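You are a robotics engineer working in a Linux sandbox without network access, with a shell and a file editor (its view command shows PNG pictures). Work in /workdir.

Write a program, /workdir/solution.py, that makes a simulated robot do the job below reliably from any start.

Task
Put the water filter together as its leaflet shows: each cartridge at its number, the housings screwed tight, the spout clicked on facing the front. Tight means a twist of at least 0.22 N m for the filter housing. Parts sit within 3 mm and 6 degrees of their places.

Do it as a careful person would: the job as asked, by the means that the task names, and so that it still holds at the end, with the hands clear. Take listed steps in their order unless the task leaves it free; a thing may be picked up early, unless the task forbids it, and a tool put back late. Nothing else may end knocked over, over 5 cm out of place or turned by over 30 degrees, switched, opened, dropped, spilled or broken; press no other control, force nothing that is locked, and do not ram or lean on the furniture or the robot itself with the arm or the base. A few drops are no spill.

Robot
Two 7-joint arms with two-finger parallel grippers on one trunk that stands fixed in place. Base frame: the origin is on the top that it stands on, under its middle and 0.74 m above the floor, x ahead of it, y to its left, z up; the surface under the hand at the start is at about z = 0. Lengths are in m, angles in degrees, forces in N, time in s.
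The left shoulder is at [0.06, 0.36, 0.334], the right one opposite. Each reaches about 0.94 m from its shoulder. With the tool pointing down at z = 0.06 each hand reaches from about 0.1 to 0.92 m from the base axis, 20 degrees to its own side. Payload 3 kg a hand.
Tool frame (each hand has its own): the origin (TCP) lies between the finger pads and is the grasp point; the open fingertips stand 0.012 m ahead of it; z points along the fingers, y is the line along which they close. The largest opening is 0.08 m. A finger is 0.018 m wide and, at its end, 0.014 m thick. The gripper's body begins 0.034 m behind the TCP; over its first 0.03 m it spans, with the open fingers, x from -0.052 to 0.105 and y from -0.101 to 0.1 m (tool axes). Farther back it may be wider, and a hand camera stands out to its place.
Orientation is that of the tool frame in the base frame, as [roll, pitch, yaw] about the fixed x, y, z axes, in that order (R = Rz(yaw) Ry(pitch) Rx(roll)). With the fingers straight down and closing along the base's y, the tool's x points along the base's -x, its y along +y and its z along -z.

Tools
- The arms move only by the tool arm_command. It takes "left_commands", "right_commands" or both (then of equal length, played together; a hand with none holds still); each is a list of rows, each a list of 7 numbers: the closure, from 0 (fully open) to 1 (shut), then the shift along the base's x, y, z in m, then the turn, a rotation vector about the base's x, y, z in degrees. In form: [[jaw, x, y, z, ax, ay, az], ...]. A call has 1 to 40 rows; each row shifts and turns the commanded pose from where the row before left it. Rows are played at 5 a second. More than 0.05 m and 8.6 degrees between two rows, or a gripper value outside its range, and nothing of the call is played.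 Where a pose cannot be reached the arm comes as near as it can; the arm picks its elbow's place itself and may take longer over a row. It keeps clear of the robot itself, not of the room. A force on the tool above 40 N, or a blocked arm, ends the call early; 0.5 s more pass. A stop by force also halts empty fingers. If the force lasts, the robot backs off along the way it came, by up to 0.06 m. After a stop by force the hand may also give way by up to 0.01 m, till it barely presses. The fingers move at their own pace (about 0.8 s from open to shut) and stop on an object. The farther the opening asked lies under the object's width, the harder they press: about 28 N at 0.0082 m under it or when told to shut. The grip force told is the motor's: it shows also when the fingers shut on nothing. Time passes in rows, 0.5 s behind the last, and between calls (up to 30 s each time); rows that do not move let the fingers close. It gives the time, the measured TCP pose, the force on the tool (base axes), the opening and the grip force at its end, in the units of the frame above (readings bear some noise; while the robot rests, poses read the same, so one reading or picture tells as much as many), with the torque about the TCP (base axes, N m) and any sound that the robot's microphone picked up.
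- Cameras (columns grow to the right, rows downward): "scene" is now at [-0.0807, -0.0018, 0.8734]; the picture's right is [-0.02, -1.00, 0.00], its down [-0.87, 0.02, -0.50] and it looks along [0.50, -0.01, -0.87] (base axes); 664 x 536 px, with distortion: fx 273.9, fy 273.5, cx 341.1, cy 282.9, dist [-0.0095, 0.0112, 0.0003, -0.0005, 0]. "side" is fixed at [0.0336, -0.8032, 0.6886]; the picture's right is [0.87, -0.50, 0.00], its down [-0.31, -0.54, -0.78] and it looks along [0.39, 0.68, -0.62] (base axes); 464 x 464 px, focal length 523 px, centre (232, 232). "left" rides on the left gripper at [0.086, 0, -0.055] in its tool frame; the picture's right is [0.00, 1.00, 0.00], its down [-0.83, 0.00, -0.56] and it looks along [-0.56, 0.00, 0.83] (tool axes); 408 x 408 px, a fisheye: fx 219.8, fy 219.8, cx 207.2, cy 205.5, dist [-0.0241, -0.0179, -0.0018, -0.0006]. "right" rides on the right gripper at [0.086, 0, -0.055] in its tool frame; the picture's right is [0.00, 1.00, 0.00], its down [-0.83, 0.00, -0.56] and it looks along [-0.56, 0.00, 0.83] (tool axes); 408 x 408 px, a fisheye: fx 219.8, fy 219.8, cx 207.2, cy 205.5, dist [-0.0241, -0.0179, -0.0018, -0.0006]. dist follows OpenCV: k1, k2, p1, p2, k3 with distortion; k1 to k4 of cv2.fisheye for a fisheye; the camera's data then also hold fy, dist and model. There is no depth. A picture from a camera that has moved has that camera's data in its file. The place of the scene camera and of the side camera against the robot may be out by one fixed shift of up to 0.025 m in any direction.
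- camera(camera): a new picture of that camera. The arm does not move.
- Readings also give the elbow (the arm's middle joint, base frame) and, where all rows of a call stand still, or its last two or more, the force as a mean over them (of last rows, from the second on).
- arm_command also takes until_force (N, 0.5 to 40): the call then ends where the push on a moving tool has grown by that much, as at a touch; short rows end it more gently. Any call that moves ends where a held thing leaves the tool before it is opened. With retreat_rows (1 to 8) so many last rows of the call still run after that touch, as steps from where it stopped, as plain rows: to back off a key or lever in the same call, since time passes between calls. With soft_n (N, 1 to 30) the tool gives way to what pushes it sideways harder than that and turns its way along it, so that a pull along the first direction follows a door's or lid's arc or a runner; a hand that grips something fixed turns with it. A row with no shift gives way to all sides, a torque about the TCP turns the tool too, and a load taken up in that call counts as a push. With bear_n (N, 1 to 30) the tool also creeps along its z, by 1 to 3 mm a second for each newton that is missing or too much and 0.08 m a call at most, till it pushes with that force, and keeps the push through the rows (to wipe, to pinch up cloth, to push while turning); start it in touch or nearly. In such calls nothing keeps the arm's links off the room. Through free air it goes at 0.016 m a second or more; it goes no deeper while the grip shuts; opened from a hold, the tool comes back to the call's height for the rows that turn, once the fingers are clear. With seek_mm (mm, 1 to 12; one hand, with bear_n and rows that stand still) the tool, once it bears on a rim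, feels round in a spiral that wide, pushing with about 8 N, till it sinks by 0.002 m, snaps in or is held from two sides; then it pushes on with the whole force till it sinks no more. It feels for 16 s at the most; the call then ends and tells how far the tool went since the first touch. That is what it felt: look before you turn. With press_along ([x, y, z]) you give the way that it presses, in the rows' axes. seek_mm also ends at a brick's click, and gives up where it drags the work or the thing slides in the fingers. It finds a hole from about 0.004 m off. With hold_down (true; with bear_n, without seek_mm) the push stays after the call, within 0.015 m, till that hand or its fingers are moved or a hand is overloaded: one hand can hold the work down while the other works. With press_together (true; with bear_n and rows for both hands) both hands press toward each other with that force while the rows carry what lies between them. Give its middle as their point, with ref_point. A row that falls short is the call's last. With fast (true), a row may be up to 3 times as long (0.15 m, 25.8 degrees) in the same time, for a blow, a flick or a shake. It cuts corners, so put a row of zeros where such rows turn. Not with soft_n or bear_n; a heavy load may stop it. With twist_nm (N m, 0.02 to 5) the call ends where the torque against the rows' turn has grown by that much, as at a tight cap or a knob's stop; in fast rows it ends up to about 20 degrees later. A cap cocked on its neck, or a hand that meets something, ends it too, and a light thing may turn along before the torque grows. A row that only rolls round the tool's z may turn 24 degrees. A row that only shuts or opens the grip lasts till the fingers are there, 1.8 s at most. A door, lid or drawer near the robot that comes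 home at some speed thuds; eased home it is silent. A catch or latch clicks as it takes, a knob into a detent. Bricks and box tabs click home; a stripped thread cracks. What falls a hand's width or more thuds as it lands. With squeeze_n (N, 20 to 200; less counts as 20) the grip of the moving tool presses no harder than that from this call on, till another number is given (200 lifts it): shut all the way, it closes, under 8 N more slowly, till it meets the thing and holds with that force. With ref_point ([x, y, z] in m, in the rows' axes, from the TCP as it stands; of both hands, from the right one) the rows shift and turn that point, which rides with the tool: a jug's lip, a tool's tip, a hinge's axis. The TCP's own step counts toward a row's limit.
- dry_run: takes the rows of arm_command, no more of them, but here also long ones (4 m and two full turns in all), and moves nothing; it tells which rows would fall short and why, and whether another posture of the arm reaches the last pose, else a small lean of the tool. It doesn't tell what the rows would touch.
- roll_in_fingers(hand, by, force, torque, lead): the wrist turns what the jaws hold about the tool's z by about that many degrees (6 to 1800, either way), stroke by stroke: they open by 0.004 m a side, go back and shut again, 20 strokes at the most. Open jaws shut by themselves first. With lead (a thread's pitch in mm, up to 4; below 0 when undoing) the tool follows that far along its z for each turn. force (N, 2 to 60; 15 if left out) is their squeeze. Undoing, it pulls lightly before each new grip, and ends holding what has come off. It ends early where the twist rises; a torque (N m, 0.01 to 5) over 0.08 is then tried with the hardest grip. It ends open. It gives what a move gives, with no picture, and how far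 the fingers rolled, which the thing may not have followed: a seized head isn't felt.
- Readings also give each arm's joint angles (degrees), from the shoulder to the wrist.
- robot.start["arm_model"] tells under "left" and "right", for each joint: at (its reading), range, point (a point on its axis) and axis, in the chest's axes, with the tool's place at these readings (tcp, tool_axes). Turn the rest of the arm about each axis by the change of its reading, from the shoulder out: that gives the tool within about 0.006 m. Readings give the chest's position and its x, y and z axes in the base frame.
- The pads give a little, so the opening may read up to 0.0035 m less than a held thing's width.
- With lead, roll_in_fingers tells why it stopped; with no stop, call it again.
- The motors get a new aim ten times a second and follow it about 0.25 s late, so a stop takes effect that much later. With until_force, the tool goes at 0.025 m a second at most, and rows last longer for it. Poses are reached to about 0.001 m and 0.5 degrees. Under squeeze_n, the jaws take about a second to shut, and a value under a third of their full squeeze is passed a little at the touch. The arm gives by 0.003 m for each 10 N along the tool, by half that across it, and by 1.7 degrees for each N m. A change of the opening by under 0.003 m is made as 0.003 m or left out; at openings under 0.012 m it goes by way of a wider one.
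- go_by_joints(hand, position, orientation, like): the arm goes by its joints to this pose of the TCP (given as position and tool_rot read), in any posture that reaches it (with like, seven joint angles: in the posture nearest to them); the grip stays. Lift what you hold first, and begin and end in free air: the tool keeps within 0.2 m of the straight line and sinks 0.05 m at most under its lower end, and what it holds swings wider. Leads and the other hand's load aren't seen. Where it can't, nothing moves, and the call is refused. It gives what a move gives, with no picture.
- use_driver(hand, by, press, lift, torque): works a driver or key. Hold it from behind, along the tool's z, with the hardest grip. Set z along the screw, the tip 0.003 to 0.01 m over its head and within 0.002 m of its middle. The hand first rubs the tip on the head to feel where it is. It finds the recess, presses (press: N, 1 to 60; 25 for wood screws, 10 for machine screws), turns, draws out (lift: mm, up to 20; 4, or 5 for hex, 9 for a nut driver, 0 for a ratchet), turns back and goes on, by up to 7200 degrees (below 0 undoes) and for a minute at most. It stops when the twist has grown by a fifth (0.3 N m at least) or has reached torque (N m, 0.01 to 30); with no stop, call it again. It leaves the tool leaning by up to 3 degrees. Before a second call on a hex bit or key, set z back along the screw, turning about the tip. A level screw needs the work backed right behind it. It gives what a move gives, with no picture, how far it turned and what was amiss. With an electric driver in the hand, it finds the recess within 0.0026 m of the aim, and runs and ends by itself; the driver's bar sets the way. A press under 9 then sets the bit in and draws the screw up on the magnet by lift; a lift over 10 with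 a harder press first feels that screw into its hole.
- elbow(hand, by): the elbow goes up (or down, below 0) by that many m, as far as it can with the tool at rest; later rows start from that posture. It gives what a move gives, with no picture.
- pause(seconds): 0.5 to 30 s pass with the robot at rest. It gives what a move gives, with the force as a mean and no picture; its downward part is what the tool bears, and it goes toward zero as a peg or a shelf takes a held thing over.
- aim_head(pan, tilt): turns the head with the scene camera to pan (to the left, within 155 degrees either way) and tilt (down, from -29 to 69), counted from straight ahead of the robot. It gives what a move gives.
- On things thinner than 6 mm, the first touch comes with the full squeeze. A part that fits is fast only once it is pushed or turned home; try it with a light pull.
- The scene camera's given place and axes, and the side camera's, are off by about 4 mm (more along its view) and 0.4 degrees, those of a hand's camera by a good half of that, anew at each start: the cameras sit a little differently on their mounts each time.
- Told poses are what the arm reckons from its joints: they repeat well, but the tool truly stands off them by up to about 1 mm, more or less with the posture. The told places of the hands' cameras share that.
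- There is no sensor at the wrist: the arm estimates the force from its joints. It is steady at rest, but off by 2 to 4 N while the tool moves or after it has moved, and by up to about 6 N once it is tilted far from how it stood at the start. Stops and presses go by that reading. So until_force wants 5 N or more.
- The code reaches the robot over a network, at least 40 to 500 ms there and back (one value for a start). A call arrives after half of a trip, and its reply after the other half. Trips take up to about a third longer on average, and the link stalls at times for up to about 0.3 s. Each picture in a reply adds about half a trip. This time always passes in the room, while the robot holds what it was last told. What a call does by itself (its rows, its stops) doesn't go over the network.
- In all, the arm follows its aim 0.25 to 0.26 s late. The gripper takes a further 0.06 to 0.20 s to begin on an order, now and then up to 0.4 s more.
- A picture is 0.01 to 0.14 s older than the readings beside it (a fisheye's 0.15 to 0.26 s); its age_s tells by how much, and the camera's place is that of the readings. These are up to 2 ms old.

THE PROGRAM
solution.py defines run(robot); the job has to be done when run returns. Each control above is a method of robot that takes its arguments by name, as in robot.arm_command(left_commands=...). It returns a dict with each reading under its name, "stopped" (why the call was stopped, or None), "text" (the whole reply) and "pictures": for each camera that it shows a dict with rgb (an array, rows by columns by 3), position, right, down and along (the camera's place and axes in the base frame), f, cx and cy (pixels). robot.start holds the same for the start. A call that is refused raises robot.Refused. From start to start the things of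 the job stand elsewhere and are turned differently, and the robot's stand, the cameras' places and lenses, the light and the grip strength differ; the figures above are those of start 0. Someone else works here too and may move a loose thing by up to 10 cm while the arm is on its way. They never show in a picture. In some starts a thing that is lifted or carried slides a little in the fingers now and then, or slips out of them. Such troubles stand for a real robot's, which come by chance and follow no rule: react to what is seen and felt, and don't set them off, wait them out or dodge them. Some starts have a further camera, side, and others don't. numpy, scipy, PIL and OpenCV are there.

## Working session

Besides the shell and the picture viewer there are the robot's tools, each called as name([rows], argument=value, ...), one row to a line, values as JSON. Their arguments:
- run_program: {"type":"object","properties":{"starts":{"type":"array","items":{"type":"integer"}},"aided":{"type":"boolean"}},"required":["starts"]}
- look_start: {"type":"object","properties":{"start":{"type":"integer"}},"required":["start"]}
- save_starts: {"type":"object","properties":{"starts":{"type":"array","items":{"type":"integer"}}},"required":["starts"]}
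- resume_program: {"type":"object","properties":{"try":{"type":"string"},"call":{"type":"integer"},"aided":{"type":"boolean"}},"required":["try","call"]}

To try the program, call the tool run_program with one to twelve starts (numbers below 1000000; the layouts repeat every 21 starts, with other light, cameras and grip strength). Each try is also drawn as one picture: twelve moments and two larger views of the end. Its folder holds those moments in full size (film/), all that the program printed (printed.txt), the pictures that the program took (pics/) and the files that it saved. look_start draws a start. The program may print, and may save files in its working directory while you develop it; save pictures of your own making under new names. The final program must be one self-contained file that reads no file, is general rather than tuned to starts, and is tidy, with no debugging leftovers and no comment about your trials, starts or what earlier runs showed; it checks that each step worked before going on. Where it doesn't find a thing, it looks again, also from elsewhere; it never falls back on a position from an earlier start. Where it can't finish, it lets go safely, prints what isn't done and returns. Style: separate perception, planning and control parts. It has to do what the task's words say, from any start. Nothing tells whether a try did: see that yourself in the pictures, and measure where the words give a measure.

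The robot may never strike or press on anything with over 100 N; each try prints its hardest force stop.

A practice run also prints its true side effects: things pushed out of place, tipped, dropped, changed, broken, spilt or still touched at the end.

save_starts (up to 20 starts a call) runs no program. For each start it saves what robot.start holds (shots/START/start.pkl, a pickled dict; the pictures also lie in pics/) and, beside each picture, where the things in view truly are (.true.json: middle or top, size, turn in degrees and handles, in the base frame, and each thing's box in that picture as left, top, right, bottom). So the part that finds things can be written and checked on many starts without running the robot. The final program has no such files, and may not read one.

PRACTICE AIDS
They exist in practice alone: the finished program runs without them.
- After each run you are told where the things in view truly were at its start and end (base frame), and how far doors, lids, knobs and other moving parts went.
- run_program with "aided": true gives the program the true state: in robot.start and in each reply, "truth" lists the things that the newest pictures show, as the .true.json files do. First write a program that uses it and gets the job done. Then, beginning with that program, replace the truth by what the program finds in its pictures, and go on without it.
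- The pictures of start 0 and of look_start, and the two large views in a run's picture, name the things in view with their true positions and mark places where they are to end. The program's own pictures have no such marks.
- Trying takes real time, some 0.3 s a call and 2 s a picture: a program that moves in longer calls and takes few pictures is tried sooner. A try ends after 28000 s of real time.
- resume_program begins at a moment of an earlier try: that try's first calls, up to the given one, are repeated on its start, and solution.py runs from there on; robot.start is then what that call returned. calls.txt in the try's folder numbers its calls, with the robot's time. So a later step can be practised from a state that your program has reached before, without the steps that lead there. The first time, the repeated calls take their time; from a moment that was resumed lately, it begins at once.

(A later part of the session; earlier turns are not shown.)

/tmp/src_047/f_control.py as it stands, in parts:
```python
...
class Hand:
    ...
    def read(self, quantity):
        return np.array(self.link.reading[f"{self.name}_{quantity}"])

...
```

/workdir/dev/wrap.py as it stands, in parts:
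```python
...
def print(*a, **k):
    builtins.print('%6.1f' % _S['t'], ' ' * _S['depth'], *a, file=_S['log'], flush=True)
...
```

```bash
cd /workdir; sed -n 300,580p src/d_perception.py
```

```text
        for attitudes in attitudes_of(kind):
            stances = [shift(z * Z - attitude[:3, :3] @ points.mean(0)) @ attitude
                       for z in heights[level] + np.arange(-8, 9) * CELL for attitude in attitudes]
            stances = [stance for stance in stances if Thing(kind, stance).floor > -0.004]
            yield from near.guesses(kind, stances, known, 1) if stances else []

    def fittest(self, guesses, known):
        """The few of many guesses whose edges the nearest views bear out best."""
        found = [fit(guess, sorted(self.views, key=lambda view: length(view.pose[:3, 3] - guess.middle))[:3],
                     known, ON_TABLE, 0.008, stride=3) for guess in guesses if is_possible(guess, known)]
        return [thing for thing, _ in sorted(found, key=lambda pair: -pair[1])[:10]]

    def on_deck(self, kind, known):
        """Guesses for a pale thing that lies on the base, where only its edges give it away."""
        spots = carry(known[0].pose, grid(np.linspace(-0.048, 0.048, 7), BODY_MIDDLE + np.linspace(-0.152, 0.152, 20), DECK))
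        yaws = range(0, 180 if kind.symmetric else 360, 22)
        return self.fittest([Thing(kind, shift(spot) @ turn(Z, yaw) @ kind.lying) for spot in spots for yaw in yaws], known)

    def askew(self, kind, known, unseen):
        """Judged guesses for a fallen thing that does not rest plainly on the table. They count a little less."""
        if kind is SPOUT:
            raised = [turn(Z, yaw) @ kind.lying @ turn(Z, roll) for yaw in range(0, 360, 12) for roll in (0, 40, -40)]
            guesses = self.fittest(self.guesses(kind, raised, known, 12), known)
        else:
            guesses = list(self.leaning(kind, known))
        if unseen and kind.colours[0][0] in PALE:
            guesses += self.on_deck(kind, known)
        if kind is SPOUT:
            guesses = self.fittest([Thing(kind, guess.pose @ turn(Z, roll)) for guess in guesses for roll in range(0, 360, 20)], known)
        found = [judged(fit(guess, self.views, known, ASKEW, 0.008)[0], self.views, known, ASKEW, 0.004) for guess in guesses]
        return [(0.75 * merit, thing) for merit, thing in found]

    def find(self, kind, known, expected=None, fallen=False):
        """The thing of that kind that the views bear out best, or None. An expected one is given some preference."""
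        def possible(judgements):
            return [(merit, thing) for merit, thing in judgements if is_possible(thing, known)]

        count = 4 if kind.colours[0][0] in PALE else 2
        guesses = [guess for stances in stances_of(kind, fallen) for guess in self.guesses(kind, stances, known, count)]
        guesses += [guess.reversed() for guess in guesses if kind is HOUSING and 45 < guess.lean < 135]
        found = possible(judged(guess, self.views, known, ON_TABLE, 0.008) for guess in guesses)
        if best_of(found):
            found += possible(judged(guess, self.views, known, ON_TABLE, 0.004) for guess in nudged(best_of(found)))
        if expected:
            merit, thing = judged(expected, self.views, known, ON_TABLE, 0.004)
            found.append((1.5 * merit, thing))
        if fallen and len(self.views) > 2 and not best_of(found, BEYOND_DOUBT):
            found += possible(self.askew(kind, known, unseen=not best_of(found, SURE_MERIT)))
        thing = best_of(found)
        return thing.reversed() if thing and fallen and is_reversed(thing, self.views, known) else thing


def stances_of(kind, fallen):
    """Groups of poses, with the middle over the origin, in which a thing may rest; a fallen one has more of them."""
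    def spun(pose, yaws):
        return [turn(Z, yaw) @ pose for yaw in yaws]

    if kind in (BASE, LEAFLET):
        return [spun(np.eye(4), range(-30, 31, 3))]
    if kind is REST:
        return [spun(np.eye(4), range(-90, 90, 4))]
    if kind is SPOUT:
        return [spun(pose, range(0, 360, 12)) for pose in [np.eye(4)] + LYING_SPOUTS]
    floors = (0, REST_TOP, DECK) if fallen or kind is RING else (0,)
    ends = [np.eye(4)] + [kind.inverted] * (kind is HOUSING and fallen)
    standing = [[shift(0, 0, floor) @ end] for floor in floors for end in ends]
    return standing if kind is RING or kind is CAP and not fallen else standing + [spun(kind.lying, range(0, 360, 12))]


def attitudes_of(kind):
    """Orientations of a round thing, in groups of the same lean."""
    return [[turn(Z, yaw) @ turn(Y, lean) for yaw in np.linspace(0, 360, int(18 * np.sin(np.radians(lean))) + 2)[1:]]
            for lean in range(0, 181 if kind is HOUSING else 91, 15)]


def is_reversed(thing, views, known):
    """Whether a part that has the same outline either way round shows its top where its foot was taken to be."""
    if thing.kind is CAP:
        return sum(hollow_on_top(thing, view, known) for view in views) > 0
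    return thing.kind in CARTRIDGES and number_near_foot(thing, views, known)


def hollow_on_top(cap, view, known):
    """A vote, the stronger the closer the view, by the dark inner wall that shows within the rim of a cap's open end."""
    eye = carry(inverse(cap.pose), view.pose[:3, 3])
    face = (eye[2] > 0) * CAP.height * Z
    far_side = ring_of(36)[ring_of(36) @ unit(eye * (1, 1, 0)) < 0.1]
    points = carry(cap.pose, np.multiply.outer(CAP_RIM + CAP_HOLLOW, far_side) + face)
    shown = view.shows(points.reshape(-1, 3), known).reshape(points.shape[:2]).all(0)
    if shown.sum() < 6 or length(eye - face) > 0.3 or abs(unit(eye - face)[2]) < 0.3:
        return 0.0
    shades = np.log(view.sample(view.rgb[..., 0], view.project(points[:, shown])) + 0.05)
    hollow = np.median(shades[:len(CAP_RIM)].max(0) - shades[len(CAP_RIM):].min(0)) > 0.08
    return (1 if hollow == (eye[2] > 0) else -1) / length(eye) ** 2


def number_near_foot(thing, views, known):
    """Whether a cartridge's printed number, which sits nearer to its top, shows nearer to its foot."""
    spokes, steps = ring_of(60), []
    for view, levels in itertools.product(views, (NUMBER_TOP, thing.kind.height - NUMBER_TOP)):
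        points = carry(thing.pose, spokes * thing.kind.radius + levels[:, None, None] * Z)
        sight = view.pose[:3, 3] - points
        usable = (np.sum(unit(sight) * (spokes @ thing.pose[:3, :3].T), -1) > 0.3) & (length(sight) < 0.35)
        usable &= view.shows(points.reshape(-1, 3), known).reshape(usable.shape)
        shades = np.log(view.sample(view.rgb.mean(-1), view.project(points)) + 0.05)
        bends = np.abs(np.roll(shades, 2, 1) - 2 * shades + np.roll(shades, -2, 1))
        steps.append(bends[usable & np.roll(usable, 2, 1) & np.roll(usable, -2, 1)])
    upper, lower = np.concatenate(steps[::2]), np.concatenate(steps[1::2])
    return min(len(upper), len(lower)) > 20 and lower.mean() > 1.5 * upper.mean() + 0.02


def nudged(thing):
    """Other starts for a fit, which may otherwise hang on a highlight or a shadow."""
    return [Thing(thing.kind, shift(0.005 * spoke) @ thing.pose) for spoke in ring_of(4)]


def is_possible(thing, known):
    """Whether a thing would be clear of the known ones, with something to rest on or to lean against."""
    points = np.maximum(carry(thing.pose, thing.kind.flesh), (-np.inf, -np.inf, 0.006))
    if thing.kind is not LEAFLET and nearest_surface(known + POST, points).min() < -0.003:
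        return False
    if thing.floor < 0.008 and not thing.is_askew:
        return True
    balls = load_balls(thing)
    return (nearest_surface(known + POST, balls[:, :3]) - balls[:, 3]).min() < 0.007


def judged(guess, views, known, spread, doubt, pivot=None):
    """The merit of a guess once it is fitted, from 0 to 1, and the fitted thing.

    Colour helps to search the table for a grey thing but says little from close by; there its edges count twice.
    So they do where glare has washed out the colour of a part that is only being followed.
    """
    thing, support = fit(guess, views, known, spread, doubt, pivot)
    if spread != ON_TABLE and thing.kind.colours[0][0] in PALE:
        return support ** 2, thing
    score, sight = colour_score(thing, views, known)
    return max(score, support if spread in (AT_REST, PROPPED) else 0) * support * ramp(sight, 0.1, 0.4), thing


def best_of(judgements, least=LEAST_MERIT):
    merit, thing = max(judgements, key=lambda pair: pair[0], default=(0.0, None))
    return thing if merit > least else None


def find_in_hand(load, tool, view):
    """A held part's pose in the tool's frame, as the hand's own camera shows it, or None."""
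    if load.kind is RING:
        slides, spread, pivot = RING_SLIDES, RING_IN_HAND, tool @ shift(load.middle * (1, 0, 1))
    else:
        foot, axis = load.pose[:3, 3], unit(load.pose[:3, 2] * (1, 0, 1))
        slides, spread = SLIDES + ([] if load.kind.symmetric else [turn(Z, 10), turn(Z, -10)]), IN_HAND
        pivot = tool @ frame(foot - axis * (foot @ axis), np.c_[np.cross(Y, axis), Y, axis])
    found = [judged(Thing(load.kind, pivot @ slide @ inverse(pivot) @ tool @ load.pose), [view], [], spread, 0.003, pivot)
             for slide in slides]
    thing = best_of(found + [(1.3 * found[0][0], found[0][1])])
    return thing and Thing(load.kind, inverse(tool) @ thing.pose)


def is_in_hand(load, tool, view):
    """Whether the hand's own camera shows a part just there in the tool's frame."""
    return judged(Thing(load.kind, tool @ load.pose), [view], [], ON_SEAT[:2] + (0.001, 2.0, 2.0, 1.0), 0.002)[0] > 0.4


class Scene:
    """What stands on the table, as far as the pictures have shown it."""

    def __init__(self):
        self.base, self.fixtures, self.loose, self.filled, self.fallen = None, [], [], [], set()

    def place_of(self, seat):
        return self.base.pose @ seat.pose

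    def mounted(self, but=None):
        return [Thing(seat.kind, self.place_of(seat)) for seat in self.filled if seat is not but]

    def things(self, but=None):
        if not self.base:
            return []
        return [thing for thing in [self.base] + self.fixtures + self.loose if thing is not but] + self.mounted(but)

    def find_fixtures(self, views):
        sweep = Sweep(views)
        base = sweep.find(BASE, [], self.base)
        leaflet = base and sweep.find(LEAFLET, [base])
        if not leaflet:
            raise Lost("the base and its leaflet were not seen")
        self.base, self.fixtures = base, [leaflet]

    def calibrate(self, camera, views):
        """Finds how a camera sits on its hand, from views of the base from several sides."""
        for doubt in (0.008, 0.003):
            self.base, _ = fit(self.base, views, self.mounted(), ON_TABLE, doubt, camera=camera)

    def find_parts(self, views, held):
        """Looks for all parts that are neither mounted nor held, the surest colours first. Tells whether any is missing."""
        self.find_fixtures(views)
        sweep, self.loose = Sweep(views), []
        self.fixtures += filter(None, [sweep.find(REST, self.things())])
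        wanted = [seat.kind for seat in SEATS if seat not in self.filled]
        for kind in held:
            wanted.remove(kind)
        for kind in sorted(wanted, key=SEARCH_ORDER.index):
            part = sweep.find(kind, self.things(), fallen=kind in self.fallen)
            seats = [seat for seat in self.open_seats() if seat.kind is kind and kind in self.fallen
                     and (sits_on(part, self.place_of(seat)) if part else self.inspect(seat, views))]
            if seats:
                self.filled.append(seats[0])
            elif part:
                self.loose.append(part)
        return len(self.loose) + len(self.filled) + len(held) < len(SEATS)

    def strays(self, before):
        """The places of those parts of a kind that has been dropped which are not where one was before."""
        return [part.middle for part in self.loose if part.kind in self.fallen
                and all(length(part.middle - old.middle) > 0.015 for old in before if old.kind is part.kind)]

    def open_seats(self):
        """The seats on which a falling part could have come to rest as it should."""
        empty = [seat for seat in SEATS if seat not in self.filled]
        return [seat for seat in empty if seat.kind is empty[0].kind]

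    def track(self, part, view):
        """Brings a loose part's pose up to date, and forgets the part if it is nowhere near."""
        others, spread, fallen = self.things(but=part), PROPPED if part.is_askew else AT_REST, part.kind in self.fallen
        found = (best_of([judged(guess, [view], others, spread, 0.004) for guess in [part] + nudged(part)], SURE_MERIT)
                 or Sweep([view], part.middle, 0.13).find(part.kind, others, part, fallen))
        if not found:
            self.loose.remove(part)
            raise Lost(f"the {part.kind.name} is no longer where it was")
        part.pose = (found.reversed() if fallen and is_reversed(found, [view], others) else found).pose

    def track_neighbours(self, middle, view, held=()):
        """Follows the loose parts around a place if they have plainly left their spots."""
        for part in self.loose:
            others = self.things(but=part) + list(held)
            if length(part.middle - middle) < 0.25:
                score, sight = colour_score(part, [view], others)
                if sight > 0.6 and score < 0.15:
                    found = Sweep([view], part.middle, 0.13).find(part.kind, others, part)
                    part.pose = found.pose if found else part.pose

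    def track_base(self, view, held=()):
        """Brings the base's pose up to date, if enough of it is in sight."""
        others = self.things(but=self.base) + list(held)
        if len(visible_edges(self.base, view, others)[0]) >= 25:
            base, support = fit(self.base, [view], others, BASE_AT_REST, 0.003)
            if support < 0.35:
                raise Lost("the base is not where it was")
            self.base = base

    def inspect(self, seat, views):
        """The part on a seat, with its pose in the seat's frame, or None if there is none."""
        place = self.place_of(seat)
        guesses = [Thing(seat.kind, place @ stance) for stance in stances_on(seat)]
        thing = best_of([judged(guess, views, self.things(but=seat), ON_SEAT, 0.003) for guess in guesses])
        return thing and Thing(seat.kind, inverse(place) @ thing.pose)


def sits_on(part, place):
    """Whether a part has come to rest on a seat so that it only needs working down."""
    x, y, z = carry(inverse(place), part.middle) - part.kind.middle
    return np.hypot(x, y) < 0.007 and -0.004 < z < 0.02 and part.lean < (35 if part.kind is RING else 12)


def stances_on(seat):
    """Poses, in a seat's frame, in which a part may have come to rest on it."""
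    if seat.kind is RING:
        cocked = shift(0, 0, 0.0095) @ turn(Y, 20) @ shift(-RING.middle)
        return [np.eye(4), shift(0, 0, NECK_TOP - DECK)] + [turn(Z, yaw) @ cocked for yaw in range(0, 360, 45)]
    return [shift(0, 0, height) @ turn(Z, yaw) for height in (0, 0.006, 0.012) for yaw in (0, 8, -8)]
```

```bash
cd /workdir; cat dev/wrap.py; cat dev/drop.py; cat dev/events.sh; ls runs | tr '\n' ' ' | cut -c1-3000; echo; ls dev
```

```text
# ---------------------------------------------------------------- development wrapper
import pickle, time, builtins, traceback, sys
np.set_printoptions(precision=1, suppress=True, linewidth=200)
_S = dict(t=0.0, truth={}, depth=0, log=None, record=[])
def print(*a, **k):
    builtins.print('%6.1f' % _S['t'], ' ' * _S['depth'], *a, file=_S['log'], flush=True)
_NAMES = {'ring': 'sealing', 'cartridge 1': 'sediment', 'cartridge 2': 'carbon', 'cartridge 3': 'block', 'cap': 'end cap', 'housing': 'housing', 'spout': 'spout', 'base': 'base', 'rest': 'rest', 'leaflet': 'leaflet'}
def _centre(t):
    if t.kind is SPOUT: return carry(t.pose, np.array([-0.0245, 0, 0.0315]))
    if t.kind is BASE: return carry(t.pose, np.array([0, -0.0152, 0.03]))
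    return t.middle
def _vs(t):
    c = [x for x in _S['truth'] if _NAMES[t.kind.name] in x['name']]
    s = '%s at %s lean %.1f' % (t.kind.name, _centre(t) * 1e3, t.lean) + ('' if t.kind.symmetric else ' yaw %.1f' % heading(t.pose[:2, 0]))
    if not c: return s
    x = min(c, key=lambda x: length(np.array(x['centre']) - _centre(t)))
    return s + ' | err %s true tilt %s' % ((_centre(t) - x['centre']) * 1e3, x['tilt']) + ('' if t.kind.symmetric else ' yaw %s' % ((x['yaw'] + 270) % 360 - 180))
class _Recorder:
    def __init__(s, robot):
        s._r = robot; s.Refused = robot.Refused; s.start = {k: v for k, v in robot.start.items() if k != 'truth'}
        _S['truth'] = robot.start.get('truth') or []; _S['record'].append(('start', None, robot.start))
    def __getattr__(s, name):
        def call(**k):
            try: rep = getattr(s._r, name)(**k)
            except s.Refused as e:
                _S['record'].append((name, k, str(e))); print('!! refused', name, e); raise
            _S['record'].append((name, k, rep)); _S['t'] = rep.get('time_s', _S['t'])
            if rep.get('truth'): _S['truth'] = rep['truth']
            h = k.get('hand') or k.get('camera') or ('left' if 'left_commands' in k else 'right')
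            ex = {a: v for a, v in rep.items() if not a.startswith(('stop', 'left_', 'right_', 'chest', 'head', 'left j', 'right j')) and a not in ('text', 'truth', 'pictures', 'time_s', 'arm_model') and v is not None}
            if name == 'dry_run':
                if 'every row is in reach' not in rep['text']: print('!! dry', rep['text'][:300])
            elif name == 'camera': print('. #%d cam' % (len(_S['record']) - 1), h[0])
            else:
                rows = k.get(h + '_commands'); opts = {a: v for a, v in k.items() if a not in ('hand', 'position', 'like', 'orientation', h + '_commands')}
                d = '' if rows is None else '%d x %s' % (len(rows), np.sum(rows, 0)[1:] * [1e3, 1e3, 1e3, 1, 1, 1])
                print('. #%d' % (len(_S['record']) - 1), name[:3], h[0], d, opts or '', '->', np.array(rep[h + '_position']) * 1e3, np.array(rep[h + '_tool_rot']), 'F', np.array(rep[h + '_ft_force']), 'Mz', rep[h + '_moment'][2], 'gap %.1f' % (rep[h + '_finger_gap'] * 1e3), rep[h + '_grip_force'], ('STOP ' + rep['stopped'][:110]) if rep['stopped'] else '', ex or '')
            return {a: v for a, v in rep.items() if a != 'truth'}
        return call
def _short(a):
    if isinstance(a, Seat): return a.name
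    if isinstance(a, Thing): return _vs(a)
    if isinstance(a, Reach): return '<%s %s tilt %.0f yaw %.0f cost %.0f q %s>' % (a.hand, a.tool[:3, 3] * 1e3, angle_between(-a.tool[:3, 2], Z) * np.sign(a.tool[2, 0] + 1e-9), heading(-a.tool[:2, 0]), a.cost, None if a.joints is None else a.joints.round())
    if isinstance(a, tuple): return ' '.join(_short(x) for x in a)
    if isinstance(a, (str, bool, int, float, np.integer)): return str(a)
    return ''
def _trace(cls, name, after=None):
    f = getattr(cls, name)
    def g(self, *a, **k):
        t0 = time.process_time()
        if not after: print('>', name, _short(a[:1] if name in ('smooth', 'press') else a))
        _S['depth'] += 1; _S['stack'].append(name + ' ' + (a[0].name if a and isinstance(a[0], Seat) else a[0].part.kind.name if a and isinstance(a[0], Reach) and a[0].part else ''))
        try: r = f(self, *a, **k)
        finally: _S['depth'] -= 1; _S['stack'].pop()
        if after: print('=', name, after(self, a, r), '(%.1fs)' % (time.process_time() - t0))
        return r
    setattr(cls, name, g)
for _c, _ns in ((Assembly, 'complete insert lower secure smooth screw finish'), (Crew, 'survey pick_up set_down recover')):
    for _n in _ns.split(): _trace(_c, _n)
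for _n in ('next_pick', 'next_place', 'screwing'): _trace(Planner, _n, lambda s, a, r: _short(r))
_trace(Scene, 'find_parts', lambda s, a, r: '\n' + '\n'.join('          ' + _vs(t) for t in [s.base] + s.fixtures + s.loose))
_trace(Assembly, 'gauge', lambda s, a, r: '%.1f' % (r * 1e3))
_trace(Scene, 'calibrate', lambda s, a, r: str(a[0].error * [1e3, 1e3, 1e3, 10, 10, 10]))
_trace(Scene, 'track', lambda s, a, r: _vs(a[0]))
_trace(Scene, 'track_base', lambda s, a, r: _vs(s.base))
_trace(Scene, 'inspect', lambda s, a, r: 'None' if r is None else 'off %s ' % ((r.middle - r.kind.middle) * 1e3) + _vs(Thing(r.kind, s.place_of(a[0]) @ r.pose)))
_trace(Crew, 'check_load', lambda s, a, r: 'in tool %s %s ' % (s.hand.load.middle * 1e3, np.degrees(s.hand.load.pose[:2, 2])) + _vs(s.hand.carried))
_S['looks'] = []; _S['stack'] = []
_look = Crew.look
def _look2(s, ignored=()):
    v = _look(s, ignored); pack = lambda ts: [(t.kind.name, t.pose.copy()) for t in ts]
    _S['looks'].append(dict(index=len(_S['record']) - 1, hand=s.hand.name, tool=s.hand.pose, body=np.vstack([h.body() for h in s.hands.values()] + [POST_BALLS, *map(load_balls, ignored)]),
        error=s.cameras[s.hand.name].error.copy(), base=pack([s.scene.base] if s.scene.base else []), fixtures=pack(s.scene.fixtures), loose=pack(s.scene.loose), held=pack(s.held()),
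        filled=[SEATS.index(x) for x in s.scene.filled], stack=list(_S['stack']), survey=s.surveys, readings={k: v for k, v in s.link.reading.items() if k.startswith(HANDS)}))
    return v
Crew.look = _look2
_carry_out = Assembly.carry_out
def _carry_out2(s):
    try: _carry_out(s)
    except Setback: raise
    except Exception: print(traceback.format_exc()); raise
Assembly.carry_out = _carry_out2
_run = run
def run(robot):
    _S['log'] = _S['log'] or open('log.txt', 'w')
    try: _run(_Recorder(robot))
    except BaseException: print(traceback.format_exc())
    finally:
        if _S['log'] is not sys.stdout: pickle.dump((_S['record'], _S['looks']), open('record.pkl', 'wb'))


# ---------------------------------------------------------------- practice only: lets parts fall on purpose
_D = dict(phase=None, done=set(), seat=None, rng=None)
_trace(Crew, 'shove')
def _fall(hand, way, pace):
    way = unit(way) * pace; shut = hand.closure; wide = float(np.clip(1 - (hand.gap + 0.018) / FULL_OPENING, 0, 1))
    at = hand.carried.middle; kind = hand.load.kind.name
    hand.link.call('arm_command', **{hand.name + '_commands': [[c, *map(float, way), 0, 0, 0] for c in (wide, wide, wide)]})
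    hand.wait(3); hand.closure = wide; hand.wait(3); hand.closure = shut; hand.wait()
    print('DROP', _D['phase'], kind, 'at', at * 1e3); _D['phase'] = None
    raise Setback('dropped on purpose')
_glide, _hop, _complete = Hand.glide, Hand.hop, Assembly.complete
def _glide2(s, goal, pace=STEADY, **o):
    way = goal[:3, 3] - s.pose[:3, 3]
    if s.load and (_D['phase'] == 'lift' and way[2] > 0.1 or _D['phase'] == 'down' and way[2] < -0.03 and _S['stack'][-1].startswith('insert')):
        share = _D['rng'].uniform(0.15, 0.8) if way[2] > 0 else _D['rng'].uniform(0, 1 - 0.03 / length(way))
        _glide(s, stepped(s.pose, share * step_between(s.pose, goal)), pace); _fall(s, way, min(pace, 0.008 if way[2] < 0 else 1))
    _glide(s, goal, pace, **o)
def _hop2(s, joints, splits=2):
    if s.load and _D['phase'] == 'travel':
        if effort(s.joints, joints) > LONGEST_HOP and _D['rng'].random() < 0.5: _hop(s, (s.joints + joints) / 2)
        phase, _D['phase'] = _D['phase'], None
        _hop(s, s.joints + _D['rng'].uniform(0.2, 0.8) * (joints - s.joints)); _D['phase'] = phase
        _fall(s, (s.arm.tool_poses(joints)[0][:3, 3] - s.pose[:3, 3]) * (1, 1, 0), 0.012)
    _hop(s, joints, splits)
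def _complete2(s, seat):
    if _D['rng'] is None: _D['rng'] = np.random.default_rng(int(abs(s.crew.hands['left'].pose[:3, 3] @ (1e4, 3e4, 7e4))) + _SEED)
    _D['phase'] = _D['rng'].choice(['lift', 'travel', 'down'], p=(0.4, 0.35, 0.25))
    try: _complete(s, seat)
    except Setback as e:
        print('SKIP', seat.name, e); s.in_doubt = True; _D['phase'] = None
        if s.crew.hand.load: s.finish()
        if seat not in s.scene.filled: s.scene.filled.append(seat)
Hand.glide, Hand.hop, Assembly.complete = _glide2, _hop2, _complete2
ATTEMPTS, _SEED = 6, 1
#!/bin/bash
# setbacks and outcomes only
for r in "$@"; do echo "== $r"; grep -E "^ *[0-9.]+ +((ring|cartridge|cap|housing) [123]|spout|Stopped|Not done|Clearing up|The water)[:  ]|Traceback|Error|heard.*(thud|crack)" $r/log.txt | grep -v "^ *[0-9.]* *[>=]" | sed -E "s/ +/ /g; s/stopped( in row [0-9]+)? \((left|right) hand\): //; s/; the commanded.*//; s/^( [0-9.]+) \. (#[0-9]+).*(thud|crack).*/\1 \2 \3/" | cut -c1-${W:-150}; done
003_start2 004_start0 005_start0 006_start0 007_start0 008_start0 009_start0 010_start0 011_start0 012_start0 013_start11 013_start3 014_start0 014_start11 014_start14 014_start9 015_start10 015_start14 015_start18 015_start6 016_start0 017_start0 018_start0 018_start21 019_start0 019_start42 020_start22 020_start23 020_start24 020_start27 021_start0 022_start1 022_start11 022_start12 022_start13 022_start15 022_start2 022_start3 022_start4 022_start5 022_start7 022_start9 023_start0 023_start1 023_start5 024_start0 024_start1 024_start5 026_start1 026_start2 026_start3 026_start4 026_start5 026_start6 027_start5 028_start5 029_start5 030_start5 031_start1 032_start1 033_start5 034_start5 035_start5 036_start5 037_start0 037_start10 037_start2 037_start5 037_start7 037_start8 038_start5 039_start10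 040_start10 041_start1 041_start11 041_start12 041_start13 041_start3 041_start4 041_start6 041_start9 042_start14 042_start15 042_start16 042_start17 042_start18 042_start19 043_start20 043_start26 043_start35 043_start36 043_start37 043_start38 043_start39 043_start40 044_start20 045_start20 046_start41 046_start62 047_start28 047_start29 047_start30 047_start31 047_start32 047_start33 

an10.py
an10b.py
an_screw.py
an_tight.py
an_wind.py
brief.sh
calls.sh
drop.py
drops.py
e1.py
e10.py
e11.py
e12.py
e13.py
e14.py
e15.py
e2.py
e3.py
e4.py
e5.py
e6.py
e7.py
e8.py
e9.py
ed.py
eval_hand.py
eval_survey.py
events.sh
kin.py
lib0.py
moves.py
offline.py
only_survey.py
p1.py
p2.py
plan_run.py
plan_test.py
q1.py
q2.py
q20.py
q21.py
q22.py
q23.py
q24.py
q25.py
q26.py
q27.py
q28.py
q29.py
q3.py
q30.py
q31.py
q32.py
q33.py
q34.py
q35.py
q36.py
q37.py
q38.py
q39.py
q4.py
q40.py
q41.py
q42.py
q43.py
q44.py
q45.py
q5.py
q6.py
q7.py
q8.py
rec.py
replay.py
skip.py
sub.py
t1.py
truthlib.py
vis.py
wrap.py
x1.py
x2.py
x3.py
```

```bash
cd /workdir; python3 - <<'E'
import glob,re,collections
picks=collections.Counter(); slips=collections.Counter(); where=collections.defaultdict(list)
for d in sorted(glob.glob('runs/0*')):
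    try: L=open(d+'/log.txt').read().splitlines()
    except: continue
    inj=any('DROP' in l for l in L)
    last=None
    for i,l in enumerate(L):
        m=re.search(r'= check_load .*?(ring|cartridge \d|cap|housing|spout) at',l)
        if '> pick_up' in l: last='pending'
        if m and last=='pending': picks[m.group(1).split()[0]]+=1; last=m.group(1)
        if re.search(r'^ *[0-9.]+ +(ring|cartridge|cap|housing|spout)[ 123]*: .*(left the|leaves|slipped|no longer)',l) and 'purpose' not in l:
            k=re.search(r'(ring|cartridge|cap|housing|spout)',l).group(1)
            where[k].append((d[5:],l.split()[0],re.sub(' +',' ',l)[7:150]))
print(picks)
for k,v in where.items():
    print(k,len(v))
    for x in v: print('   ',x[0],x[1],re.sub(r'the (left|right) (hand|arm) was stopped: ','',x[2])[:110])
E
```

```text
Counter({'housing': 178, 'cartridge': 174, 'ring': 157, 'cap': 146, 'spout': 73})
cartridge 12
    021_start0 236.2 cartridge 1: the cartridge 1 is no longer where it was
    021_start0 389.9 cartridge 1: the cartridge 1 is no longer where it was
    021_start0 443.4 cartridge 1: the cartridge 1 is no longer where it was
    024_start1 348.2 cartridge 3: stopped (left hand): the held thing left the tool; the commanded pose is now the measured one
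    026_start6 213.2 cartridge 1: stopped (left hand): the held thing left the tool; the commanded pose is now the measured one
    041_start6 359.2 cartridge 3: stopped in row 5 (left hand): the held thing left the tool; the commanded pose is now the measure
    042_start18 807.4 cartridge 1: stopped in row 7 (left hand): the held thing left the tool; the commanded pose is now the measure
    043_start20 369.0 cartridge 3: stopped (left hand): the held thing left the tool; the commanded pose is now the measured one
    046_start62 409.0 cartridge 3: stopped in row 5 (left hand): the held thing left the tool; the commanded pose is now the measure
    047_start29 450.4 cartridge 1: stopped in row 5 (left hand): the held thing left the tool; the commanded pose is now the measure
    047_start29 864.4 cartridge 2: stopped in row 6 (left hand): the held thing left the tool; the commanded pose is now the measure
    047_start32 581.4 cartridge 1: stopped in row 5 (right hand): the held thing left the tool; the commanded pose is now the measur
spout 4
    024_start0 971.0 spout: stopped in row 8 (right hand): the held thing left the tool; the commanded pose is now the measured one
    042_start17 5078.8 spout: the spout is no longer where it was
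    047_start29 2723.0 spout: stopped in row 5 (right hand): the held thing left the tool; the commanded pose is now the measured one
    047_start29 2851.5 spout: stopped (right hand): the held thing left the tool; the commanded pose is now the measured one
ring 5
    024_start1 140.7 ring 2: stopped (left hand): the held thing left the tool; the commanded pose is now the measured one
    026_start4 82.3 ing 1: stopped in row 10 (left hand): the held thing left the tool; the commanded pose is now the measured one
    041_start1 92.8 ing 1: stopped in row 8 (left hand): the held thing left the tool; the commanded pose is now the measured one
    041_start13 85.4 ing 1: stopped in row 4 (left hand): the held thing left the tool; the commanded pose is now the measured one
    042_start16 474.5 ring 3: stopped (right hand): the held thing left the tool; the commanded pose is now the measured one
housing 8
    026_start1 595.0 housing 1: stopped in row 10 (right hand): the held thing left the tool; the commanded pose is now the measure
    026_start5 785.0 housing 2: stopped (right hand): the held thing left the tool; the commanded pose is now the measured one
    037_start8 764.3 housing 3: stopped in row 6 (right hand): the held thing left the tool; the commanded pose is now the measured
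    041_start4 842.2 housing 3: stopped in row 12 (right hand): the held thing left the tool; the commanded pose is now the measure
    042_start16 1334.0 housing 1: stopped in row 5 (right hand): the held thing left the tool; the commanded pose is now the measured
    046_start62 702.5 housing 1: stopped in row 6 (right hand): the held thing left the tool; the commanded pose is now the measured
    047_start29 2263.1 housing 3: the housing is no longer where it was
    047_start29 2330.7 housing 3: the housing is no longer where it was
cap 5
    047_start29 1606.1 cap 3: the cap is no longer where it was
    047_start32 1551.7 cap 3: the cap is no longer where it was
    047_start32 1615.7 cap 3: the cap is no longer where it was
    047_start32 1668.9 cap 3: the cap is no longer where it was
    047_start32 1721.6 cap 3: the cap is no longer where it was
```

```bash
cd /workdir; cat dev/ed.py; cat dev/rec.py; cat dev/q34.py
```

```text
import re
def edit(path, pairs):
    s = open(path).read()
    for old, new in pairs:
        if isinstance(old, tuple):
            a = s.index(old[0]); b = s.index(old[1], a) if old[1] else len(s); s = s[:a] + new + s[b:]
        else:
            assert s.count(old) == 1, (path, s.count(old), old); s = s.replace(old, new)
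    open(path, 'w').write(s)
exec(open('/workdir/dev/offline.py').read())
KINDS={k.name:k for k in [BASE,LEAFLET,REST,RING,CAP,HOUSING,SPOUT]+CARTRIDGES}
NAMES={'ring':'sealing','cartridge 1':'sediment','cartridge 2':'carbon','cartridge 3':'block','cap':'end cap','housing':'housing','spout':'spout','base':'base','rest':'rest','leaflet':'leaflet'}
def centre(t):
    if t.kind is SPOUT: return carry(t.pose,np.array([-0.0245,0,0.0315]))
    if t.kind is BASE: return carry(t.pose,np.array([0,-0.0152,0.03]))
    if t.kind is LEAFLET: return carry(t.pose,np.array([0.0965,0,0.133]))
    return t.middle
class Run:
        s.path=path; s.record,s.looks=pickle.load(open(path+'/record.pkl','rb'))
        s.cams={h:Camera(s.record[0][2]['pictures'][h]) for h in HANDS}
        for l in s.looks: s.cams[l['hand']].error=l['error']
        s.by={l['index']:l for l in s.looks}
    def un(s,ts): return [Thing(KINDS[n],p.copy()) for n,p in ts]
    def scene(s,i):
        l=s.by[i]; sc=Scene(); b=s.un(l['base']); sc.base=b[0] if b else None
        sc.fixtures=s.un(l['fixtures']); sc.loose=s.un(l['loose']); sc.filled=[SEATS[k] for k in l['filled']]; return sc
    def held(s,i): return s.un(s.by[i]['held'])
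    def raw(s,i): return s.record[i][2]['pictures'][s.by[i]['hand']]
    def view(s,i):
        l=s.by[i]; v=View(s.raw(i),s.cams[l['hand']],l['body'],s.scene(i).things()+s.held(i)); v.index=i; return v
    def truth(s,i): return s.record[i][2].get('truth') or []
    def tagged(s,word,survey=None): return [l['index'] for l in s.looks if l['stack'] and word in l['stack'][-1] and survey in (None,l['survey'])]
    def err(s,t,idx):
        c=[x for i in np.atleast_1d(idx) for x in s.truth(i) if NAMES[t.kind.name] in x['name']]
        if not c: return np.full(3,np.nan),None
        x=min(c,key=lambda x:length(np.array(x['centre'])-centre(t))); return (centre(t)-x['centre'])*1e3,x
def sheet(ims,cols=3,name='v/a.png'):
    h=max(i.shape[0] for i in ims); w=max(i.shape[1] for i in ims); rows=-(-len(ims)//cols); out=np.zeros((rows*h,cols*w,3),np.uint8)
    for k,i in enumerate(ims): out[k//cols*h:k//cols*h+i.shape[0],k%cols*w:k%cols*w+i.shape[1]]=i
    cv2.imwrite('/workdir/'+name,out[...,::-1])
def label(im,text): im=np.ascontiguousarray(im); cv2.putText(im,text,(3,14),0,0.45,(0,255,255),1,cv2.LINE_AA); return im
def look_at(R,t):
    now=0
    for i,(n,k,rep) in enumerate(R.record):
        if isinstance(rep,dict): now=rep.get('time_s',now)
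        if i in R.by and now>=t: return i
import sys; A=sys.argv[1:]; sys.argv=sys.argv[:1]
exec(open('/workdir/dev/plan_run.py').read())
for a in A:
    run,t,name=a.split(':'); run='runs/'+run; R=Run(run); i0=look_at(R,float(t)); idx=R.tagged('survey',R.by[i0]['survey']); del R
    R,sc,H,P=setup(run,idx[-1]); kind=KINDS[name.replace('_',' ')]; sc.fallen={kind}; sc.find_parts([R.view(i) for i in idx],[])
    mine=[p for p in sc.loose if p.kind is kind]; part=max(mine,key=lambda p:p.lean); sc.loose=[p for p in sc.loose if p.kind is not kind or p is part]
    seat=[s for s in SEATS if s not in sc.filled and s.kind is kind][0]
    print(a,'in base',carry(inverse(sc.base.pose),part.middle)*1e3,'lean %.0f head %.0f'%(part.lean,heading(part.pose[:2,2])))
    for k in range(4):
        t0=time.time()
        try: r=P.next_pick(seat)
        except Setback as e: print('  ',e); break
        if not r.grip: print('   shove',sh(r),'from part',(r.tool[:3,3]-part.middle)*1e3,'way',r.way_out*1e3,'%.0fs'%(time.time()-t0)); break
        h=H[r.hand]; h.joints=r.joints; sc.loose.remove(r.part); h.load=Thing(r.part.kind,inverse(r.grip.tool))
        try: p,seated=P.next_place(r.hand,seat)
        except Setback as e: print('  ',sh(r),e); break
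        print('  ',r.part.kind.name,sh(r),'->',sh(p),'seated' if seated else 'lean %.0f'%Thing(kind,p.target).lean,'%.0fs'%(time.time()-t0)); h.load=None; h.joints=P.parking[r.hand]
        if seated: break
        sc.loose.append(Thing(r.part.kind,p.target)); part=sc.loose[-1]; P.failed.append(p)
    del R
```

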